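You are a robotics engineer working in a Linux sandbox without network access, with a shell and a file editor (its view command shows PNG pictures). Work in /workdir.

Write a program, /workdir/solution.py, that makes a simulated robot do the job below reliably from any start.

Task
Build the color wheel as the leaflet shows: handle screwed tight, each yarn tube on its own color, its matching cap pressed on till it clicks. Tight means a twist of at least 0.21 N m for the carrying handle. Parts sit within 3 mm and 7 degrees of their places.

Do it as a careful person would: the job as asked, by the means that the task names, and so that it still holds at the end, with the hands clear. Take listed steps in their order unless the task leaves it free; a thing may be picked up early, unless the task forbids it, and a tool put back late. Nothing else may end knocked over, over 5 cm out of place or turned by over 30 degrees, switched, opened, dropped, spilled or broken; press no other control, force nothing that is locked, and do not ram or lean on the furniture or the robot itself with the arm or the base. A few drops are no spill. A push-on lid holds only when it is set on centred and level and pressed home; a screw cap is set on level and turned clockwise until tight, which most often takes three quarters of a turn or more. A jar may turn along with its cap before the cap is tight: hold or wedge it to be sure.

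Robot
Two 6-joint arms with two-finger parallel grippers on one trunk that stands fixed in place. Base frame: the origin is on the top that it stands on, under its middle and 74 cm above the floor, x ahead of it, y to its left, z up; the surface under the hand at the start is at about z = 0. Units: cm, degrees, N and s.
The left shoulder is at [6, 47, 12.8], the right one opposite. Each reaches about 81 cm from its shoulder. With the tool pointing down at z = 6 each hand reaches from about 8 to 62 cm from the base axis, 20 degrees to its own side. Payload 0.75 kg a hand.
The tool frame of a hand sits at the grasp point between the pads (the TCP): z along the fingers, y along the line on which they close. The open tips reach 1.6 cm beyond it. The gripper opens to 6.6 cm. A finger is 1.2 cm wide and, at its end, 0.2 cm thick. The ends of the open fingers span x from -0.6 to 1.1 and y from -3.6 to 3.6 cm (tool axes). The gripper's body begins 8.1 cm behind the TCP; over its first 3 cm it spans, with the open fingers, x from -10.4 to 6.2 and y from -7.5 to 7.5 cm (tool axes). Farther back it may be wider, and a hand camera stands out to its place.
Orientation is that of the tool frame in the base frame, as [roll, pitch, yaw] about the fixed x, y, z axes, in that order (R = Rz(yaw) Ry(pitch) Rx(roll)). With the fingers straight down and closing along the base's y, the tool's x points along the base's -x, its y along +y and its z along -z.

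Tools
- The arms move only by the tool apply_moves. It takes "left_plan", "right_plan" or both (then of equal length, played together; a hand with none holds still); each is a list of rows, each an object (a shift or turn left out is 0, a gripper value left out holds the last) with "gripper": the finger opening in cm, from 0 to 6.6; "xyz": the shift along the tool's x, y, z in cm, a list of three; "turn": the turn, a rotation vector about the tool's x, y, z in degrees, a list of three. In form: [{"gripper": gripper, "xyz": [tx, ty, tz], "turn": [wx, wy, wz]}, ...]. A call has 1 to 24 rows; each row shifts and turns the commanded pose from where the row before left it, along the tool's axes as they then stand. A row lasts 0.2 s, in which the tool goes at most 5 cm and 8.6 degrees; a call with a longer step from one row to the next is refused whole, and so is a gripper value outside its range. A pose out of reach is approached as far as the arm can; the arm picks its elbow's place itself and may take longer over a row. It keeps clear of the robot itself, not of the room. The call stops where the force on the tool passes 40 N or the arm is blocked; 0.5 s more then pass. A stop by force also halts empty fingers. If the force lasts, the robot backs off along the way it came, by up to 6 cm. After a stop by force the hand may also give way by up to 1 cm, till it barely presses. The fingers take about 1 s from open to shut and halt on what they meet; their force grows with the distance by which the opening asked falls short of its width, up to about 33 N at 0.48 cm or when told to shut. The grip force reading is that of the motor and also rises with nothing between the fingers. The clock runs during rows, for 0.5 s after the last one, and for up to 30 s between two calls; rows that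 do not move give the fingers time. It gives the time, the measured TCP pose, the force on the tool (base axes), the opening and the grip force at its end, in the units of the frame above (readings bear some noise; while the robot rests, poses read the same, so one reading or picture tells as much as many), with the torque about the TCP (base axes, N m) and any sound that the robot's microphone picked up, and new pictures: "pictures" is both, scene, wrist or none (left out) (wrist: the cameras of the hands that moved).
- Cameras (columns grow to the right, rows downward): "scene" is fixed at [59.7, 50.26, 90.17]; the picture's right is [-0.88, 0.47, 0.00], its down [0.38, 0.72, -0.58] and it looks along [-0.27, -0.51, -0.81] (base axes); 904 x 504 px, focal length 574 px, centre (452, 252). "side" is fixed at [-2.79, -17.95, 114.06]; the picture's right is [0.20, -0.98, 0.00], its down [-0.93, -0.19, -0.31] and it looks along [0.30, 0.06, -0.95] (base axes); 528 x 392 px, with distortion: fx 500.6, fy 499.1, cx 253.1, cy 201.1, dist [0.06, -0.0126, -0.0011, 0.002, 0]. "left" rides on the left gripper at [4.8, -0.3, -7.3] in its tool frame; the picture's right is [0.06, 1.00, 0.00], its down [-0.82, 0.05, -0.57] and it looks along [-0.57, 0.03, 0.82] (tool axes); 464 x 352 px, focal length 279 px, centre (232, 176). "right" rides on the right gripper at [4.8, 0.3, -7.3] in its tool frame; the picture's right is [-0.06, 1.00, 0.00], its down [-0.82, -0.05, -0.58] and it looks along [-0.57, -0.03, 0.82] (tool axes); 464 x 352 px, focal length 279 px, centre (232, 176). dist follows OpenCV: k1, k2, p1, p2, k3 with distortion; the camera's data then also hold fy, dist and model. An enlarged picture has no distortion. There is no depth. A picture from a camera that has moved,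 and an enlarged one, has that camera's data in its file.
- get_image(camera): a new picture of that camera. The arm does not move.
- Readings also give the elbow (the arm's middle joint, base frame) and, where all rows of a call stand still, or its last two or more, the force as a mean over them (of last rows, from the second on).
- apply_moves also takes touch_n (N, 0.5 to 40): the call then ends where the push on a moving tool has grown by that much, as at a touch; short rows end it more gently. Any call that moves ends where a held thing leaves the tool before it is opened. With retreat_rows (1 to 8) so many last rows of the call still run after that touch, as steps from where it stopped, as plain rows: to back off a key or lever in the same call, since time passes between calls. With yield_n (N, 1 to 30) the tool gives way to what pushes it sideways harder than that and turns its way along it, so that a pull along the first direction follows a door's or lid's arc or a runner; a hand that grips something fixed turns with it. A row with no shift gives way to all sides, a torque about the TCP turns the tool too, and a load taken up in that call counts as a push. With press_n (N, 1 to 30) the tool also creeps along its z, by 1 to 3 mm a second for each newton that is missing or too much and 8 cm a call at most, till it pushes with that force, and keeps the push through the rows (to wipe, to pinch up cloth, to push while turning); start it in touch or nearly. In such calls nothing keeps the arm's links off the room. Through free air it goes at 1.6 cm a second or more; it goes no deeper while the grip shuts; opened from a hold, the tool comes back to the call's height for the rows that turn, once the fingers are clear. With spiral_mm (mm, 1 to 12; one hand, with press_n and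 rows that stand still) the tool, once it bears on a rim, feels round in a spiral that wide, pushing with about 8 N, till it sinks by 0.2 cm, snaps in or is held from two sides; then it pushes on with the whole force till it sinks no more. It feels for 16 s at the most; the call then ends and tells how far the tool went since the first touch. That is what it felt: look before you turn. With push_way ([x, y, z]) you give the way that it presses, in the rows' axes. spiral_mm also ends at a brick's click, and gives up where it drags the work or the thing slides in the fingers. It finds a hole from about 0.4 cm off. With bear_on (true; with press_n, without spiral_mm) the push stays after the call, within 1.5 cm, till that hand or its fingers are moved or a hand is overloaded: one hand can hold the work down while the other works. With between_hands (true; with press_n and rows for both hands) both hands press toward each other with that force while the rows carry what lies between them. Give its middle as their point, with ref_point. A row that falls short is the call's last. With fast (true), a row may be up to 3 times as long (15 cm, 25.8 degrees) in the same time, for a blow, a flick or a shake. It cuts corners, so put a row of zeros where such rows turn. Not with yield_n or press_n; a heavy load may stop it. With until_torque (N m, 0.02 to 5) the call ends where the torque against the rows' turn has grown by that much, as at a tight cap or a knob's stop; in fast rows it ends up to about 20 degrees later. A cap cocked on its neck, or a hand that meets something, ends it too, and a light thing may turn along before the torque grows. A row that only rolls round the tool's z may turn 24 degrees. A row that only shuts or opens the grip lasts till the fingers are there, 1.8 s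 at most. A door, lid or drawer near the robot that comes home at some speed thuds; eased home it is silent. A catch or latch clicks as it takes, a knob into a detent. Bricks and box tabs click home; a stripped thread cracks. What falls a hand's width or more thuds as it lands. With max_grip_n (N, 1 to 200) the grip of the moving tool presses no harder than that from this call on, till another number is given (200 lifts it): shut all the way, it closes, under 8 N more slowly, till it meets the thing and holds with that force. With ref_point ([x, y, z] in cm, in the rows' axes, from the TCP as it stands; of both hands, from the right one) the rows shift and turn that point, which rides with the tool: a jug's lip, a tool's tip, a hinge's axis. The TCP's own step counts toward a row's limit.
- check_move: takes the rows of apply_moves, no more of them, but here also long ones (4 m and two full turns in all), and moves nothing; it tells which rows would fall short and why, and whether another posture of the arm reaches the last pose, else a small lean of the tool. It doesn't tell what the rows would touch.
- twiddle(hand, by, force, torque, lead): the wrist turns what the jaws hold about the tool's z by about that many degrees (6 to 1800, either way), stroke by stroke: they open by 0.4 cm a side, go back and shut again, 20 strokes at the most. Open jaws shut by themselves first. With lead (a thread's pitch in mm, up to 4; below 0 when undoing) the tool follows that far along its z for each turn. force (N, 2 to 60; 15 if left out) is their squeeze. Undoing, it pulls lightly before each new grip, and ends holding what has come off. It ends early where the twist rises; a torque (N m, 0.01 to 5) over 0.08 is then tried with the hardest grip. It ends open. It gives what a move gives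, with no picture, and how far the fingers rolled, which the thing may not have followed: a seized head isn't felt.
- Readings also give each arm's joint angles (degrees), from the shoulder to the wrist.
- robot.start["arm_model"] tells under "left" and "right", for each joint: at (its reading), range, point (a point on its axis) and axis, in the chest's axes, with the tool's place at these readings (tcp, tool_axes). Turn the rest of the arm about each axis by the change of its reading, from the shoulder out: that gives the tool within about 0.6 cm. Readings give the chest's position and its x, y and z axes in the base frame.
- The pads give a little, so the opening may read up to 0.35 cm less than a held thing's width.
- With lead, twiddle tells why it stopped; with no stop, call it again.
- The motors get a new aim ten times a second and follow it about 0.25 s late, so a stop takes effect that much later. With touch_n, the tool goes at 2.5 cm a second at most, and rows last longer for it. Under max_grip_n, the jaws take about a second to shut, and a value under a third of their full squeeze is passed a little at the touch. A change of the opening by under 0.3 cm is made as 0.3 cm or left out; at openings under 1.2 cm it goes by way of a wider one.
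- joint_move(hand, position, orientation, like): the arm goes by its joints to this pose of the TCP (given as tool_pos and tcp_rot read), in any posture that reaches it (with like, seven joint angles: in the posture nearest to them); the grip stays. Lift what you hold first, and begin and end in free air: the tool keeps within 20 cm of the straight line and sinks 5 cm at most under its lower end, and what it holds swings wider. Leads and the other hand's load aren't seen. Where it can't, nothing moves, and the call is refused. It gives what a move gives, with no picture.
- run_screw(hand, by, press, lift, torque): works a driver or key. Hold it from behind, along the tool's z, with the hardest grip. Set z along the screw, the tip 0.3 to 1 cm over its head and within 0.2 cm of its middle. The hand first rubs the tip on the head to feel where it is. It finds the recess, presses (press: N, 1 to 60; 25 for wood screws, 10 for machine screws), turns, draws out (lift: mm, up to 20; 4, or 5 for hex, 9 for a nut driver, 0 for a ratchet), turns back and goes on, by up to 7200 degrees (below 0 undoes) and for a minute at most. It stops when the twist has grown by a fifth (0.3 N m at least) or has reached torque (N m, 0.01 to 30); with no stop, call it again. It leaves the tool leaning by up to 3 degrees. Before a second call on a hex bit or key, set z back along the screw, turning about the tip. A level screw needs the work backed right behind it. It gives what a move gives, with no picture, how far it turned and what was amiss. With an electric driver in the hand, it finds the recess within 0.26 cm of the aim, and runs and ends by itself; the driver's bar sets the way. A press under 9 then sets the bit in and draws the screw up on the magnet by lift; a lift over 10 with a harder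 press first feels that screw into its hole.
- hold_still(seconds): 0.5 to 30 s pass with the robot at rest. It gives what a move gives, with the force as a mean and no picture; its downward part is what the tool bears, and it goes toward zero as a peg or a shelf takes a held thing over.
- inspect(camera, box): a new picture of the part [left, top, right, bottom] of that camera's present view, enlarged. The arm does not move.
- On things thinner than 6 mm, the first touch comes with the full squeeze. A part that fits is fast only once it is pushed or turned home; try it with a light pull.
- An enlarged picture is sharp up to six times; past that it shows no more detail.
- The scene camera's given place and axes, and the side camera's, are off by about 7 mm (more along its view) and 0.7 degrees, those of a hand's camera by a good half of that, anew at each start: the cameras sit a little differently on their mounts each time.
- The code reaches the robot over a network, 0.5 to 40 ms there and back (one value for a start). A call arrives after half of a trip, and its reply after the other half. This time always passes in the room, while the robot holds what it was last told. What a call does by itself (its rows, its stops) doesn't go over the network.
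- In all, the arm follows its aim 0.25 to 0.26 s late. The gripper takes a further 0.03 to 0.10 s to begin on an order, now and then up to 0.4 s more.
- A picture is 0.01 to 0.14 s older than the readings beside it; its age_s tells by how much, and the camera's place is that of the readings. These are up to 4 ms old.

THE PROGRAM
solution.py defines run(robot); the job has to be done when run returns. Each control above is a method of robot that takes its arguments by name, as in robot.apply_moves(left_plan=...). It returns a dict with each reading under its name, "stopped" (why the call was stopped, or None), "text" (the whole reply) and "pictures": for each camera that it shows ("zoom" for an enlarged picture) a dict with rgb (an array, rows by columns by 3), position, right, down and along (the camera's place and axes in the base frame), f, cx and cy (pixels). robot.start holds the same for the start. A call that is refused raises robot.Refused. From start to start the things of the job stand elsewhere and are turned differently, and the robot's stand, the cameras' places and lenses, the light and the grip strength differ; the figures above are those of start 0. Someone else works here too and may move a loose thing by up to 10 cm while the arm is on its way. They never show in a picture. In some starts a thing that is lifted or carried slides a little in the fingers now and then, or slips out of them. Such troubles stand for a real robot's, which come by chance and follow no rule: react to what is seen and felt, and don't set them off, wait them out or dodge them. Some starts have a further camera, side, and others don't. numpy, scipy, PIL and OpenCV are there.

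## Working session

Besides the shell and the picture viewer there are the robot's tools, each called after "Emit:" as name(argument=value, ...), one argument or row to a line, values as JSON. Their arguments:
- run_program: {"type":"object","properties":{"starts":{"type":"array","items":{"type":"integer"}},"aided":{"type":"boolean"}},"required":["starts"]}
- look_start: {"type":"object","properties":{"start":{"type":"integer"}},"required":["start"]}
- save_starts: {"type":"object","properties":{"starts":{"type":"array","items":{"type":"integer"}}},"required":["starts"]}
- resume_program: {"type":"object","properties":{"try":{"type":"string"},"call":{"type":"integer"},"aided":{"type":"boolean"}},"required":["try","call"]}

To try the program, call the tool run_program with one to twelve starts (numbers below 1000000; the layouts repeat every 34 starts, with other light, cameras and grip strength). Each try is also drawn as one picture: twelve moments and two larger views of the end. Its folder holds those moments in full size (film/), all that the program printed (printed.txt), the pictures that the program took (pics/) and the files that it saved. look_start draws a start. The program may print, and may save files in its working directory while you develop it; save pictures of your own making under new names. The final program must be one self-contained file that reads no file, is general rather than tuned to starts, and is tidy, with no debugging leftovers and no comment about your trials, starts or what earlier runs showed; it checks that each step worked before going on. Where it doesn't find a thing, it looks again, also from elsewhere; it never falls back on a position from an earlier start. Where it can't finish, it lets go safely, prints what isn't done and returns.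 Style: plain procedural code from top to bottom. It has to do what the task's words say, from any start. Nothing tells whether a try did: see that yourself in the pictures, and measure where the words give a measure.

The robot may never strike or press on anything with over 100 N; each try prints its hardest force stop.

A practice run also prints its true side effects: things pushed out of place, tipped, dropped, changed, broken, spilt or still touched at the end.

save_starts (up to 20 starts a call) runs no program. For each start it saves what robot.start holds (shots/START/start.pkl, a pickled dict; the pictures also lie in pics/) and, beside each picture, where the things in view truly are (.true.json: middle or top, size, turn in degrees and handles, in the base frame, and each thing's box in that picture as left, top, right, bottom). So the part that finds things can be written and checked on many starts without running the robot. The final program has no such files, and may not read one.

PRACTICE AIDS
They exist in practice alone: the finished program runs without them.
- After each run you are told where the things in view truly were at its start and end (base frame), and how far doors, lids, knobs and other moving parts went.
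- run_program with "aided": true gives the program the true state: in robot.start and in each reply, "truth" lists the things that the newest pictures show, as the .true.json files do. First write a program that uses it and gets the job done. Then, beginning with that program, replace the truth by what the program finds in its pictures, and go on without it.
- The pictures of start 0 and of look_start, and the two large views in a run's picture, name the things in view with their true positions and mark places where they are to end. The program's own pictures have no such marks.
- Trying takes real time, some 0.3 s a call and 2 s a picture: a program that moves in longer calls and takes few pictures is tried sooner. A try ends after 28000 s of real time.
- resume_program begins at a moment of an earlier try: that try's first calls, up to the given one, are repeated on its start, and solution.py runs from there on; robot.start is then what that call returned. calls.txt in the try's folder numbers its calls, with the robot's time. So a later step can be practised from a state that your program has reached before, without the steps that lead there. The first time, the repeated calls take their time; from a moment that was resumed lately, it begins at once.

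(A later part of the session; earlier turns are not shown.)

```bash
cd /workdir; ls; wc -l src/*; cat src/10_geom.py src/20_motion.py src/30_camera.py
```

```text
dev
pics
runs
shots
solution.py
src
start0
view
  149 src/10_geom.py
  164 src/20_motion.py
  130 src/30_camera.py
  128 src/40_wheel.py
  191 src/50_parts.py
  191 src/55_room.py
  120 src/60_start.py
  218 src/65_find.py
  133 src/68_check.py
  171 src/70_grasp.py
   99 src/75_take.py
  133 src/80_gauge.py
  179 src/90_steps.py
 2006 total
import itertools
import math
import re
from types import SimpleNamespace as Record

import cv2
import numpy as np
from scipy.optimize import least_squares
from scipy.signal import fftconvolve
from scipy.spatial.distance import cdist
from scipy.spatial.transform import Rotation

# ---------------------------------------------------------------- the robot (cm, degrees)

SHOULDER = {'left': np.array([6, 47, 12.8]), 'right': np.array([6, -47, 12.8])}
JOINT_SIGN = {'left': np.array([-1, 1, 1, -1, 1, -1.]), 'right': np.ones(6)}
UPPER_ARM, FOREARM, HAND, ELBOW_BEND = 30.585, 30.0, 19.972, 11.227
JOINT_LOW = np.array([-175, -104, 2, -175, -105, -175.])
JOINT_HIGH = np.array([175, 70, 178, 175, 126, 175.])
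PARKED = np.array([0, -35, 100, 0, 100, 0.])
OPEN = 6.6
UP = np.array([0, 0, 1.])


class Trouble(Exception):
    """A step went wrong in a way that a fresh attempt may mend."""


# ---------------------------------------------------------------- geometry

def rot_y(angle):
    c, s = math.cos(math.radians(angle)), math.sin(math.radians(angle))
    return np.array([[c, 0, s], [0, 1, 0], [-s, 0, c]])


def rot_z(angle):
    c, s = math.cos(math.radians(angle)), math.sin(math.radians(angle))
    return np.array([[c, -s, 0], [s, c, 0], [0, 0, 1]])


def turn_matrix(vector):
    return cv2.Rodrigues(np.radians(np.asarray(vector, float)))[0]


def turn_vector(matrix):
    return Rotation.from_matrix(matrix).as_rotvec(degrees=True)


def wrap(angle, period=360):
    return (angle + period / 2) % period - period / 2


def norm(v):
    return float(np.linalg.norm(v))


def unit(v):
    return v / np.maximum(np.linalg.norm(v, axis=-1, keepdims=True), 1e-9)


def heading(v):
    return math.degrees(math.atan2(v[1], v[0]))


def direction(angle):
    return rot_z(angle)[:, 0]


def angle_between(a, b):
    return math.degrees(math.acos(np.clip(unit(a) @ unit(b), -1, 1)))


def turn_onto(a, b):
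    """The shortest rotation that takes direction a to direction b."""
    axis = np.cross(a, b)
    if norm(axis) < 1e-9:
        axis = np.cross(a, [0.3, 0.8, 0.5])
    return turn_matrix(unit(axis) * angle_between(a, b))


def at_height(point, z):
    return np.array([point[0], point[1], z], float)


# ---------------------------------------------------------------- kinematics

def skeleton(q):
    """Elbow, wrist, TCP (from the shoulder) and tool axes at joint angles q."""
    waist = rot_z(q[0])
    elbow = UPPER_ARM * waist @ rot_y(q[1] + ELBOW_BEND)[:, 2]
    fore = waist @ rot_y(q[1] + q[2])
    wrist = elbow + FOREARM * fore[:, 2]
    axes = fore @ rot_z(q[3]) @ rot_y(q[4]) @ rot_z(q[5])
    return elbow, wrist, wrist + HAND * axes[:, 2], axes


def forward(shoulder, q):
    _, _, tcp, axes = skeleton(q)
    return shoulder + tcp, axes


def inverse(shoulder, p, axes, near=None):
    """Joint angles for a tool pose, or None; the wrist bends downward unless near says otherwise."""
    w = p - HAND * axes[:, 2] - shoulder
    d = norm(w)
    if not 8 < d < UPPER_ARM + FOREARM - 0.01:
        return None
    line = math.degrees(math.atan2(math.hypot(w[0], w[1]), w[2]))
    upper = line - math.degrees(math.acos((UPPER_ARM ** 2 + d * d - FOREARM ** 2) / (2 * UPPER_ARM * d)))
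    fore = line + math.degrees(math.acos((FOREARM ** 2 + d * d - UPPER_ARM ** 2) / (2 * FOREARM * d)))
    m = (rot_z(heading(w)) @ rot_y(fore)).T @ axes
    q = np.array([heading(w), upper - ELBOW_BEND, fore - upper + ELBOW_BEND, heading(m[:, 2]),
                  math.degrees(math.acos(min(1, max(-1, m[2, 2])))), heading([-m[2, 0], m[2, 1]])])
    if near is None:
        return q
    flipped = np.array([*q[:3], q[3] + 180, -q[4], q[5] + 180])
    q, flipped = near + wrap(q - near), near + wrap(flipped - near)
    return q if np.abs(q - near).sum() <= np.abs(flipped - near).sum() else flipped


def comfortable(q, margin=6):
    """Whether a posture keeps away from the joint limits and from a straight elbow or wrist."""
    return (q is not None and bool(np.all(q > JOINT_LOW + margin) and np.all(q < JOINT_HIGH - margin))
            and q[2] > 30 + margin and abs(q[3]) < 116 - margin
            and 12 + margin < q[4] < 126 - margin + 22 * min(0, math.cos(math.radians(q[5]))))


def strain(q):
    """How awkward a posture is, from 0 to a few units."""
    return (q[3] / 90) ** 2 + (q[5] / 160) ** 4 + max(0, (55 - q[2]) / 20) ** 2 + max(0, (40 - q[4]) / 20) ** 2


def tool_down(yaw, lean=0.0):
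    """Tool axes with the camera toward the heading yaw; a lean tips the hand's body that way too."""
    return rot_z(yaw) @ rot_y(lean) @ np.diag([1., -1, -1])


def weight_torques(q):
    """What the arm's own weight loads each joint with (N m)."""
    elbow, wrist, _, axes = skeleton(q)
    side = rot_z(q[0])[:, 1]
    fore = (wrist - elbow) / FOREARM
    hinge = axes @ rot_z(-q[5])[:, 1]
    moment = 0.35 * 3 * axes[:, 2] + 0.6 * (11 * axes[:, 2] - 2.5 * axes[:, 0])
    about_elbow = moment + 1.41 * FOREARM * fore
    about_shoulder = about_elbow + 2.24 * elbow
    pull = [0.0981 * np.array([-m[1], m[0], 0]) for m in (about_shoulder, about_elbow, moment)]
    return np.array([0, pull[0] @ side, pull[1] @ side, pull[2] @ fore, pull[2] @ hinge, 0])


# ---------------------------------------------------------------- moving an arm
#
# An arm's record holds its motor readings (motors), the pose last commanded (aim) and its
# calibration (error); q, p and axes are the true joint angles and tool pose that follow.

ERROR_SPREAD = np.array([1.0, 1.0, 1.0, 2.0, 2.0, 2.0,      # joint zeros
                         0.25, 0.25, 0.15,                  # shoulder
                         0.4, 0.4, 0.4, 0.35, 0.35, 0.2,    # camera place and turn
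                         0.01])                             # focal length
SLACK = np.array([0.07, 0.2, 0.3, 0.15, 0.3, 0.4])          # smaller setbacks don't reverse a joint


def new_arm(robot, name):
    arm = Record(robot=robot, name=name, error=np.zeros(len(ERROR_SPREAD)), side=np.ones(6),
                 band=np.array([0.22, 0.15, 0.45, 0.15, 0.13, 0.28]), balance=np.ones(3), held=None, other=None,
                 stance=None, clicks=0, first_picture=robot.start['pictures'][name])
    take_readings(arm, robot.start)
    arm.aim = arm.motors - sag(arm.motors)
    return arm


def shoulder_of(arm):
    return SHOULDER[arm.name] + arm.error[6:9]


def joints_for(arm, p, axes, near=None):
    return inverse(shoulder_of(arm), p, axes, near)


def pose_at(arm, q):
    return forward(shoulder_of(arm), q)


def take_readings(arm, reply):
    key = arm.name + '_'
    joints = np.delete(np.array(reply[key + 'joint angles'], float), 2) * JOINT_SIGN[arm.name]
    axes = Rotation.from_euler('xyz', reply[key + 'tcp_rot'], degrees=True).as_matrix()
    finer = inverse(SHOULDER[arm.name], np.array(reply[key + 'tool_pos']), axes, joints)
    arm.motors = finer if finer is not None and np.abs(finer - joints).max() < 1 else joints
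    arm.width = reply[key + 'gripper_width']
    arm.force = np.array(reply.get(key + 'mean force', reply[key + 'contact_force']), float)
    arm.torque = np.array(reply[key + 'wrist_torque'], float)
    update_pose(arm)


def update_pose(arm):
    arm.q = arm.motors + arm.error[:6]
    arm.p, arm.axes = pose_at(arm, arm.q)
    if arm.held:
        arm.held.part.p, arm.held.part.axes = arm.p + arm.axes @ arm.held.p, arm.axes @ arm.held.axes


def sag(q):
    return weight_torques(q) * [0, 0.135, 0.15, 0.8, 0.2, 0]


def resting_aim(arm, q):
    """The aim under which the joints rest at q, given their weight and the way they last turned."""
    band = arm.band + np.abs(weight_torques(q)) * [0, 0.075, 0, 0, 0, 0]
    return q - sag(q) + arm.side * band


def play(arm, rows, **options):
    reply = arm.robot.apply_moves(**{arm.name + '_plan': rows}, **options)
    take_readings(arm, reply)
    take_readings(arm.other, reply)
    arm.clicks += len(re.findall('heard.*(snap|click)', reply['text']))
    return reply


def rows_to(arm, aims):
    """Rows that lead the commanded pose through these motor angles."""
    rows = []
    p, axes = forward(0, arm.aim)
    for aim in aims:
        p1, axes1 = forward(0, aim)
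        rows.append({'xyz': (axes.T @ (p1 - p)).tolist(), 'turn': turn_vector(axes.T @ axes1).tolist()})
        p, axes = p1, axes1
    return rows


def aims_for(arm, goals):
    """Motor aims that bring the joints through these angles."""
    aims, farthest = [], arm.motors
    for goal in goals:
        arm.side = np.where((goal - farthest) * arm.side < -SLACK, -arm.side, arm.side)
        farthest = np.where((goal - farthest) * arm.side > 0, goal, farthest)
        aims.append(resting_aim(arm, goal))
    return aims


def pace(path, step, turn):
    """Points along a joint path, at most step cm and turn degrees apart and closer at both ends."""
    poses = [forward(0, q) for q in path]
    cost = [max(norm(b[0] - a[0]) / step, norm(turn_vector(a[1].T @ b[1])) / turn, 1e-6)
            for a, b in zip(poses, poses[1:])]
    along = np.concatenate([[0], np.cumsum(cost)])
    if along[-1] <= 0.4:
        return [path[-1]]
    count = max(2, math.ceil(along[-1] + 1.1))
    weights = np.ones(count)
    weights[0], weights[-1] = 0.55, 0.35
    marks = np.cumsum(weights) / weights.sum() * along[-1]
    path = np.array(path)
    return list(np.stack([np.interp(marks, along, path[:, j]) for j in range(6)], 1))


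def too_long(rows, times=1):
    return any(norm(row['xyz']) > 4.9 * times or norm(row['turn']) > 8.4 * times for row in rows)


def follow(arm, path, step=3.0, turn=6.0, grip=None, rest=0, free=True, **options):
    """Run along a path of true joint angles; a move through free air also teaches where the aim lies."""
    goals = [q - arm.error[:6] for q in pace([arm.q] + list(path), step, turn)]
    former_side = arm.side
    aims = aims_for(arm, goals)
    while too_long(rows_to(arm, aims), 1 if options else 3):
        aims = [aim for before, after in zip([arm.aim] + aims, aims) for aim in ((before + after) / 2, after)]
    aims += [aims[-1]] * rest
    for first in range(0, len(aims), 24):
        rows = rows_to(arm, aims[first:first + 24])
        if grip is not None and first == 0:
            rows[0]['gripper'] = grip
        reply = play(arm, rows, **options, **({'fast': True} if too_long(rows) else {}))
        if reply['stopped']:
            arm.aim = arm.motors - sag(arm.motors)
            if 'until_torque' in options:
                return reply
            raise Trouble(f'the {arm.name} arm was stopped: {reply["stopped"]}')
        arm.aim = aims[first + len(rows) - 1]
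    if free:
        beyond = arm.motors - goals[-1]
        arm.band = np.clip(arm.band - 0.1 * (arm.side != former_side) * np.clip(beyond * arm.side, -0.4, 0.4), 0, 1)
        arm.aim = arm.aim + beyond - 0.35 * np.clip(beyond, -0.4, 0.4)
    return reply


def straight_path(arm, p, axes, start=None):
    """Joint angles along the straight line to a pose, or None where it leaves the arm's reach."""
    q = arm.q if start is None else start
    p0, axes0 = pose_at(arm, q)
    turn = turn_vector(axes0.T @ axes)
    count = max(1, math.ceil(norm(p - p0) / 1.5), math.ceil(norm(turn) / 6))
    path = []
    for t in np.arange(1, count + 1) / count:
        q = joints_for(arm, p0 + t * (p - p0), axes0 @ turn_matrix(t * turn), q)
        if q is None or np.any(q < JOINT_LOW + 2) or np.any(q > JOINT_HIGH - 2):
            return None
        path.append(q)
    return path


def glide(arm, p, axes=None, **options):
    path = straight_path(arm, p, arm.axes if axes is None else axes)
    if path is None:
        raise Trouble(f'the {arm.name} arm does not reach {np.round(p, 1)}')
    return follow(arm, path, **options)


def set_grip(arm, width, force=None):
    options = {} if force is None else {'max_grip_n': force}
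    return play(arm, [{'gripper': width}], **options)


# ---------------------------------------------------------------- pictures

COLORS = ('red', 'orange', 'yellow', 'green', 'blue', 'purple')    # clockwise round the wheel
TUBE_ORDER = ('red', 'orange', 'yellow', 'purple', 'blue', 'green')
HUES = np.array([357, 22, 48, 131, 224, 274.])
HUE_WIDTHS = np.array([15, 12, 12, 40, 26, 28.])
CAMERA_PLACE = {'left': np.array([4.75, -0.285, -7.25]), 'right': np.array([4.75, 0.285, -7.25])}
CAMERA_AXES = {'left': rot_z(176.55) @ rot_y(35.1) @ rot_z(-90), 'right': rot_z(-176.55) @ rot_y(35.1) @ rot_z(-90)}


def as_view(picture):
    axes = np.stack([picture['right'], picture['down'], picture['along']], 1)
    return Record(rgb=picture['rgb'], place=np.array(picture['position'], float), axes=axes, f=picture['f'],
                  centre=np.array([picture['cx'], picture['cy']]), hand=None, balance=np.ones(3),
                  hsv=None, smooth=None, labels=None, free=None, likeness={})


def hand_camera(name, error, q):
    """Place and axes of a hand's camera at the true joint angles q."""
    p, axes = forward(SHOULDER[name] + error[6:9], q)
    return p + axes @ (CAMERA_PLACE[name] + error[9:12]), axes @ turn_matrix(error[12:15]) @ CAMERA_AXES[name]


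def apply_calibration(view, error):
    q = view.motors + error[:6]
    view.place, view.axes = hand_camera(view.hand, error, q)
    view.tool = forward(SHOULDER[view.hand] + error[6:9], q)
    view.f = view.given_f * (1 + error[15])


def hand_view(arm, picture):
    view = as_view(picture)
    axes = Rotation.from_matrix(view.axes @ CAMERA_AXES[arm.name].T).as_matrix()
    motors = inverse(SHOULDER[arm.name], view.place - axes @ CAMERA_PLACE[arm.name], axes, arm.motors)
    view.motors = arm.motors if motors is None else motors
    view.hand, view.given_f, view.width, view.balance = arm.name, view.f, arm.width, arm.balance
    apply_calibration(view, arm.error)
    return view


def look(arm):
    return hand_view(arm, arm.robot.get_image(camera=arm.name)['pictures'][arm.name])


def project(view, points):
    local = (np.asarray(points, float) - view.place) @ view.axes
    return view.centre + view.f * local[..., :2] / np.maximum(local[..., 2:], 0.5)


def rays(view, pixels):
    flat = (np.asarray(pixels, float) - view.centre) / view.f
    return unit(np.concatenate([flat, np.ones_like(flat[..., :1])], -1) @ view.axes.T)


def on_level(view, pixels, z):
    d = rays(view, pixels)
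    return view.place + d * (z - view.place[2]) / np.minimum(d[..., 2:], -0.02)


def in_picture(view, pixels, border=2):
    return np.all((pixels > border) & (pixels < np.array(view.rgb.shape[1::-1]) - border), -1)


def sample(image, pixels, nearest=False, outside=None):
    grid = np.clip(pixels - 0.5, -1e4, 1e4).astype(np.float32).reshape(len(pixels), -1, 2)
    border = {'borderMode': cv2.BORDER_REPLICATE} if outside is None else {'borderValue': outside}
    values = cv2.remap(image, grid, None, cv2.INTER_NEAREST if nearest else cv2.INTER_LINEAR, **border)
    return values.reshape(pixels.shape[:-1] + image.shape[2:])


def level_grid(centre, half, cell, z):
    """Points of a level square; rows run along x and columns along y."""
    steps = np.arange(-round(half / cell), round(half / cell) + 1) * cell
    x, y = np.meshgrid(centre[0] + steps, centre[1] + steps, indexing='ij')
    return np.stack([x, y, np.full(x.shape, float(z))], -1)


def hsv_of(view):
    if view.hsv is None:
        view.hsv = cv2.cvtColor((view.rgb * view.balance / 255).astype(np.float32), cv2.COLOR_RGB2HSV)
    return view.hsv


def white_balance(views):
    """Factors for red, green and blue that make the nearly grey pixels of these views grey."""
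    pixels = np.concatenate([view.rgb[::4, ::4].reshape(-1, 3) for view in views]).astype(float)
    grey = pixels[(pixels.min(1) > 0.72 * pixels.max(1)) & (pixels.min(1) > 90) & (pixels.max(1) < 250)]
    return np.median(grey.mean(1, keepdims=True) / grey, 0) * [0.99, 1, 1.01]


def smoothed(view):
    if view.smooth is None:
        view.smooth = cv2.GaussianBlur(np.sqrt(view.rgb.astype(np.float32) / 255), (0, 0), 0.7) * 1.5
    return view.smooth


def color_labels(view):
    """For each pixel the number of the wheel color that it shows, or -1."""
    if view.labels is None:
        hsv = hsv_of(view)
        table = np.abs(wrap(np.arange(361)[:, None] - HUES)).argmin(1).astype(np.int16)
        view.labels = table[hsv[..., 0].astype(int)]
        view.labels[(hsv[..., 1] < 0.36) | (hsv[..., 2] < 0.15)] = -1
    return view.labels


def image_normals(view, points, tangents, outward):
    """Pixels of edge points and the unit normals of the edges there, on the outward side."""
    pixels = project(view, points)
    t = unit(project(view, points + 0.01 * tangents) - pixels)
    normals = np.stack([t[:, 1], -t[:, 0]], 1)
    side = ((project(view, points + 0.01 * outward) - pixels) * normals).sum(1)
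    return pixels, normals * np.where(side < 0, -1, 1)[:, None]


def strongest_rise(image, pixels, normals, reach):
    """Where the image rises most along each normal, and by how much per pixel."""
    steps = np.arange(-reach - 1, reach + 1.01, 0.5)
    profile = sample(image, pixels[:, None] + steps[None, :, None] * normals[:, None])
    rise = profile[:, 2:] - profile[:, :-2]
    best = rise[:, 1:-1].argmax(1) + 1
    before, peak, after = (rise[np.arange(len(pixels)), best + k] for k in (-1, 0, 1))
    shift = np.clip(0.5 * (before - after) / np.minimum(before - 2 * peak + after, -1e-6), -1, 1)
    return pixels + (steps[1:-1][best] + 0.5 * shift)[:, None] * normals, peak


def moved_view(view, change):
    return Record(**{**vars(view), 'place': view.place + change[:3], 'axes': turn_matrix(change[3:]) @ view.axes})
```

```bash
cd /workdir; cat src/40_wheel.py src/50_parts.py
```

```text
# ---------------------------------------------------------------- the wheel base
#
# The wheel's pose is its middle (x, y) and the heading of its red sector.

WHEEL_RADIUS, WHEEL_TOP, RING_CIRCLE = 10.5, 1.0, 6.2
POST_TOP, STUD_TOP = 7.1, 8.5


def wheel_pattern():
    """Points on the sectors' edges, with the outward normal and the sector's number."""
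    rows = []
    for k in range(6):
        for angle in np.linspace(-26, 26, 14):
            rows.append([*10.27 * direction(angle - 60 * k), *direction(angle - 60 * k), k])
        for angle in np.linspace(-22, 22, 6):
            rows.append([*3.59 * direction(angle - 60 * k), *-direction(angle - 60 * k), k])
        for side in (-1, 1):
            line = rot_z(side * 28.75 - 60 * k)
            rows += [[*r * line[:, 0], *side * line[:, 1], k] for r in np.linspace(4, 9.9, 10)]
    rows = np.array(rows)
    return rows[:, :3], rows[:, 3:6], rows[:, 6].astype(int)


SECTOR_POINTS, SECTOR_NORMALS, SECTOR_NUMBERS = wheel_pattern()


def on_wheel(wheel, points, z=WHEEL_TOP):
    return np.asarray(points) @ rot_z(wheel[2]).T + at_height(wheel, z)


def spot_wheel(view, around, half):
    """The wheel's rough pose from the run of its colors, and the share of it that showed."""
    cell = 0.35
    grid = level_grid(around, half + WHEEL_RADIUS, cell, WHEEL_TOP)
    labels = sample(color_labels(view), project(view, grid), nearest=True, outside=-1)
    phase = np.where(labels >= 0, np.exp(1j * np.radians(60 * labels)), 0)
    disc = level_grid((0, 0), WHEEL_RADIUS, cell, 0)
    r = np.hypot(disc[..., 0], disc[..., 1])
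    template = np.exp(1j * np.arctan2(disc[..., 1], disc[..., 0])) * ((r > 3.6) & (r < 10.3))
    match = fftconvolve(phase, template[::-1, ::-1], 'same') / np.abs(template).sum()
    best = np.unravel_index(np.abs(match).argmax(), match.shape)
    return np.array([*grid[best][:2], np.degrees(np.angle(match[best]))]), abs(match[best])


def sector_edges(view, wheel, reach):
    """Sector edges found near where the pose puts them: pattern points, pixels and normals."""
    outward = SECTOR_NORMALS @ rot_z(wheel[2]).T
    pixels, normals = image_normals(view, on_wheel(wheel, SECTOR_POINTS), np.cross(outward, UP), outward)
    whiteness = cv2.GaussianBlur(view.rgb.min(2).astype(np.float32), (0, 0), 0.6)
    found, rise = strongest_rise(whiteness, pixels, normals, reach)
    inside = sample(color_labels(view), found - 2.5 * normals, nearest=True, outside=-1)
    good = in_picture(view, found, 4) & (rise > 10) & (inside == SECTOR_NUMBERS)
    return SECTOR_POINTS[good], found[good], normals[good]


def edge_misses(view, wheel, edges):
    points, found, normals = edges
    return ((project(view, on_wheel(wheel, points)) - found) * normals).sum(1)


def match_pattern(view, around):
    """Sector edges and the wheel's rough pose in a view whose own pose is still uncertain."""
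    wheel, share = spot_wheel(view, around, 12)
    if share < 0.3:
        return None
    for reach in (10, 6, 3, 2):
        edges = sector_edges(view, wheel, reach)
        if len(edges[0]) < 90:
            return None
        fit = least_squares(lambda x: edge_misses(moved_view(view, x), wheel, edges), np.zeros(6),
                            loss='cauchy', f_scale=reach / 8, max_nfev=12)
        view = moved_view(view, fit.x)
    return (edges, wheel) if np.median(np.abs(fit.fun)) < 0.6 else None


def solve_calibration(arms, sightings, wheel):
    """Fit both arms' errors and the wheel's pose to all sightings; gives each one's median miss."""
    size = len(ERROR_SPREAD)

    def misses(x):
        errors = {arm.name: x[k * size:(k + 1) * size] * ERROR_SPREAD for k, arm in enumerate(arms)}
        for view, _ in sightings:
            apply_calibration(view, errors[view.hand])
        return [edge_misses(view, x[-3:], edges) for view, edges in sightings]

    def residuals(x):
        return np.concatenate([np.concatenate(misses(x)) / 0.9, x[:-3]])

    x = np.concatenate([arm.error / ERROR_SPREAD for arm in arms] + [wheel])
    x = least_squares(residuals, x, max_nfev=8).x
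    x = least_squares(residuals, x, loss='soft_l1', f_scale=1.0, max_nfev=12).x
    for k, arm in enumerate(arms):
        arm.error = x[k * size:(k + 1) * size] * ERROR_SPREAD
        update_pose(arm)
    return x[-3:], [np.median(np.abs(m)) for m in misses(x)]


def telling_postures(arm, wheel, count, allowed):
    """Postures that look at the wheel and together tell most about the arm's errors."""
    rng = np.random.default_rng(0)
    middle = at_height(wheel, WHEEL_TOP)
    marks = middle + 10 * np.array([direction(a) for a in range(0, 360, 60)])
    options = []
    for _ in range(4000):
        gaze = rot_z(rng.uniform(-180, 180)) @ rot_y(180 + rng.uniform(0, 45)) @ rot_z(rng.uniform(-180, 180))
        axes = gaze @ rot_y(35)
        place = middle - 2 * gaze[:, 0] - rng.uniform(24, 34) * gaze[:, 2]
        q = joints_for(arm, place - axes @ CAMERA_PLACE[arm.name], axes)
        if comfortable(q) and abs(q[5]) < 150 and allowed(q):
            options.append(q)
            if len(options) == 70:
                break

    def seen(q, error):
        place, axes = hand_camera(arm.name, error, q + error[:6])
        local = (marks - place) @ axes
        return (280 * (1 + error[15]) * local[:, :2] / local[:, 2:]).ravel()

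    slopes = [np.stack([seen(q, e) - seen(q, 0 * e) for e in np.diag(ERROR_SPREAD)], 1) / 0.4 for q in options]
    known, chosen = np.eye(len(ERROR_SPREAD)), []
    while options and len(chosen) < count:
        best = int(np.argmax([np.linalg.slogdet(known + s.T @ s)[1] for s in slopes]))
        slope = slopes.pop(best)
        known += slope.T @ slope
        chosen.append(options.pop(best))
    return sorted(chosen, key=lambda q: q[5])



# ---------------------------------------------------------------- the parts and their poses
#
# A part's z axis points up when it is in place; the plate's x axis points at one of its holes.
# Shapes are coaxial cylinders: radius, lower end, upper end.

BODY = {'tube': [(1.25, -4.75, 4.75)], 'cap': [(1.55, -0.8, 0.8)], 'spacer': [(1.5, -2.1, 2.1)],
        'handle': [(1.3, -3.3, 1.6), (1.6, 1.6, 3.3)], 'plate': [(9.4, -1.0, -0.4), (1.6, -0.4, 1.0)]}
VISIBLE = {**BODY, 'tube': [(1.08, -4.35, 3.98)], 'cap': [(1.545, -0.8, 0.68)],
           'handle': [(1.3, -3.3, 1.35), (1.57, 1.95, 3.2)]}
HOLE_RADIUS, PLATE_APOTHEM, PLATE_FACE = 1.305, 8.33, -0.4
FINGER_OUTLINE = np.array([[x, y, z] for z, xs, ys in ((1.75, (-0.35, 0.9), (0.0, 0.35)), (-3, (-2.1, 2.2), (0.35, 2.7)),
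                                                       (-5, (-2.95, 2.95), (0.5, 3.2))) for x in xs for y in ys])


def new_part(kind, color, p=None, axes=None):
    name = kind if color is None else f'{color} {kind}'
    return Record(kind=kind, color=color, name=name, p=p, axes=axes, done=False, oriented=False, last=None, shunned=[])


def axes_along(up):
    return turn_onto(UP, unit(up))


def circle(radius, z, angles):
    """Points, tangents and outward directions round a circle."""
    a = np.radians(angles)
    outward = np.stack([np.cos(a), np.sin(a), 0 * a], 1)
    return radius * outward + z * UP, np.cross(UP, outward), outward


def cylinder_edges(radius, low, high, eye):
    """Edges of a cylinder as seen from eye: points, tangents, outward ways and whether on the outline."""
    apart = math.hypot(eye[0], eye[1])
    half = math.degrees(math.acos(radius / apart)) if apart > radius else 0
    angles = np.arange(-177, 180, 6.)
    side_seen = np.abs(angles) < half
    pieces = []
    for z, sign in ((low, -1), (high, 1)):
        face_seen = (eye[2] - z) * sign > 0
        points, tangents, outward = circle(radius, z, heading(eye) + angles)
        keep = side_seen | face_seen
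        pieces.append([x[keep] for x in (points, tangents, outward + sign * UP, side_seen ^ face_seen)])
    heights = np.arange(low + 0.15, high - 0.1, 0.25)[:, None]
    for side in (-half, half) if half > 20 else ():
        outward = direction(heading(eye) + side) + 0 * heights
        pieces.append([radius * outward + heights * UP, UP + 0 * heights, outward, heights[:, 0] < np.inf])
    return pieces


def plate_edges(eye):
    pieces = []
    for k in range(6):
        middle = RING_CIRCLE * direction(60 * k)
        points, tangents, outward = circle(HOLE_RADIUS, PLATE_FACE, np.arange(0, 360, 15.))
        pieces.append([points + middle, tangents, -outward, outward @ (eye - middle) > 0])
        along = np.linspace(-3.8, 3.8, 12)[:, None]
        out, way = direction(60 * k) + 0 * along, direction(60 * k + 90) + 0 * along
        pieces.append([PLATE_APOTHEM * out + along * way + PLATE_FACE * UP, way, out, out @ eye < PLATE_APOTHEM + 3])
    points, tangents, outward = circle(*BODY['plate'][1][::2], np.arange(0, 360, 10.))
    return pieces + [[points, tangents, outward, points[:, 0] > np.inf]]


def cylinder_gaps(local, radius, low, high):
    """Signed distance of points (in a cylinder's own frame) from its surface."""
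    side = np.hypot(local[..., 0], local[..., 1]) - radius
    end = np.abs(local[..., 2] - (low + high) / 2) - (high - low) / 2
    return np.hypot(np.maximum(side, 0), np.maximum(end, 0)) + np.minimum(np.maximum(side, end), 0)


def sight_blocked(eye, points, radius, low, high):
    """Whether the lines from eye to the points pass through a cylinder; all in its own frame."""
    d = points - eye
    a = np.maximum((d[..., :2] ** 2).sum(-1), 1e-9)
    nearest = -(d[..., :2] @ eye[:2]) / a
    depth = np.sqrt(np.maximum(nearest ** 2 - (eye[:2] @ eye[:2] - radius ** 2) / a, 0))
    climb = np.where(np.abs(d[..., 2]) < 1e-9, 1e-9, d[..., 2])
    ends = (low - eye[2]) / climb, (high - eye[2]) / climb
    enter = np.maximum(np.maximum(nearest - depth, np.minimum(*ends)), 0)
    return enter < np.minimum(np.minimum(nearest + depth, np.maximum(*ends)), 1)


def hidden_by(part, eye, points, grow=0.0, shapes=BODY):
    eye, points = (eye - part.p) @ part.axes, (points - part.p) @ part.axes
    return np.any([sight_blocked(eye, points, r + grow, low - grow, high + grow)
                   for r, low, high in shapes[part.kind]], 0)


def open_area(view):
    """The pixels that the camera's own fingers leave free."""
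    if view.free is None:
        view.free = np.ones(view.rgb.shape[:2], np.uint8)
        for side in (-1, 1) if view.hand else ():
            corners = (FINGER_OUTLINE + [0, view.width / 2 - 0.08, 0]) * [1, side, 1]
            pixels = project(view, view.tool[0] + corners @ view.tool[1].T)
            cv2.fillConvexPoly(view.free, cv2.convexHull(np.round(pixels).astype(np.int32)), 0)
    return view.free


def likeness(view, part):
    """How much each pixel looks like the part's material, from 0 to 1."""
    key = part.color or part.kind
    if key not in view.likeness:
        hue, saturation, value = np.moveaxis(hsv_of(view), -1, 0)
        if part.color:
            near = np.exp(-(wrap(hue - HUES[COLORS.index(part.color)]) / HUE_WIDTHS[COLORS.index(part.color)]) ** 4)
            image = near * np.clip((saturation - 0.1) / 0.6, 0, 1) * np.clip(value / 0.15, 0, 1)
        elif part.kind == 'plate':
            image = np.exp(-(wrap(hue - 35) / 15) ** 4) * np.clip((saturation - 0.07) / 0.2, 0, 1)
        else:
            image = np.clip(np.log(0.75 / (value + 0.02)) / 1.4, 0, 1)
        view.likeness[key] = cv2.GaussianBlur(image.astype(np.float32), (0, 0), 0.7)
    return view.likeness[key]


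def strongest_change(view, pixels, normals, reach):
    """The nearest strong change of color along each normal, whichever way it goes."""
    steps = np.arange(-reach - 1, reach + 1.01, 0.5)
    profile = sample(smoothed(view), pixels[:, None] + steps[None, :, None] * normals[:, None])
    change = np.linalg.norm(profile[:, 2:] - profile[:, :-2], axis=-1)
    best = (change * np.exp(-0.5 * (steps[1:-1] / reach) ** 2))[:, 1:-1].argmax(1) + 1
    before, peak, after = (change[np.arange(len(pixels)), best + k] for k in (-1, 0, 1))
    shift = np.clip(0.5 * (before - after) / np.minimum(before - 2 * peak + after, -1e-6), -1, 1)
    return pixels + (steps[1:-1][best] + 0.5 * shift)[:, None] * normals, peak * (peak >= np.maximum(before, after))


def find_edges(view, part, reach, others):
    """Edges of a part within reach cm of its pose: its own points, their pixels, normals and how many were sought."""
    eye = (view.place - part.p) @ part.axes
    pieces = plate_edges(eye) if part.kind == 'plate' else [
        piece for shape in VISIBLE[part.kind] for piece in cylinder_edges(*shape, eye)]
    local, tangents, outward, outline = (np.concatenate(x) for x in zip(*pieces))
    points = part.p + local @ part.axes.T
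    pixels, normals = image_normals(view, points, tangents @ part.axes.T, outward @ part.axes.T)
    keep = in_picture(view, pixels, 4) & (sample(open_area(view), pixels, True, 0) > 0)
    if part.kind == 'plate':
        keep &= ~sight_blocked(eye, local, 1.7, -0.3, 0.9) | (local[:, 2] > 0)
    else:
        keep &= ~hidden_by(part, view.place, points, -0.03, VISIBLE)
    for other in others:
        keep &= ~hidden_by(other, view.place, points, 0.1)
    if part.kind == 'tube':     # at a grazing angle the wall mirrors and hides the yarn
        keep &= (np.abs(unit(eye - local)[:, 2]) < 0.88) | (local[:, 2] * np.sign(eye[2]) > 3.3)
    exact = reach < 0.12 and part.kind != 'tube'
    keep &= outline | (exact and part.kind in ('cap', 'plate'))
    if keep.sum() < 3:
        return np.zeros((0, 3)), np.zeros((0, 2)), np.zeros((0, 2)), 0
    local, pixels, normals = local[keep], pixels[keep], normals[keep]
    reach = max(2, round(reach * view.f / norm(eye)))
    if exact:
        found, rise = strongest_change(view, pixels, normals, reach)
        good = rise > 0.025
    else:
        found, rise = strongest_rise(-likeness(view, part), pixels, normals, reach)
        good = rise > 0.04
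    good &= sample(open_area(view), found, True, 0) > 0
    return local[good], found[good], normals[good], len(local)


def softened(misses, reach):
    """Misses weighted so that the far ones count for little."""
    return 0.5 * np.sign(misses) * np.sqrt(np.log1p((4 * misses / reach) ** 2))


def fit_pose(part, views, others=(), reaches=(0.8, 0.4, 0.2, 0.1, 0.06), belief=None):
    """Move a part's pose onto its edges in the views; gives the share of them that agree with it.

    belief(p, axes) gives the weighted misses of what else is known about the pose."""
    share = 0.0
    for reach in reaches:
        edges = [find_edges(view, part, reach, others) for view in views]
        if sum(len(e[0]) for e in edges) < 15:
            return 0.0
        scales = [norm(view.place - part.p) / view.f for view in views]

        def pose(x):
            return part.p + x[:3], turn_matrix(x[3:] * 10) @ part.axes

        def misses(x):
            p, axes = pose(x)
            return np.concatenate([((project(view, p + local @ axes.T) - found) * normals).sum(1) * scale
                                   for view, scale, (local, found, normals, _) in zip(views, scales, edges)])

        def residuals(x):
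            return np.concatenate([softened(misses(x), reach), x / 1.5, belief(*pose(x)) if belief else []])

        x = least_squares(residuals, np.zeros(6), max_nfev=10).x
        share = (np.abs(misses(x)) < 0.05 + max(scales)).sum() / sum(e[3] for e in edges)
        part.p, part.axes = pose(x)
    return share
```

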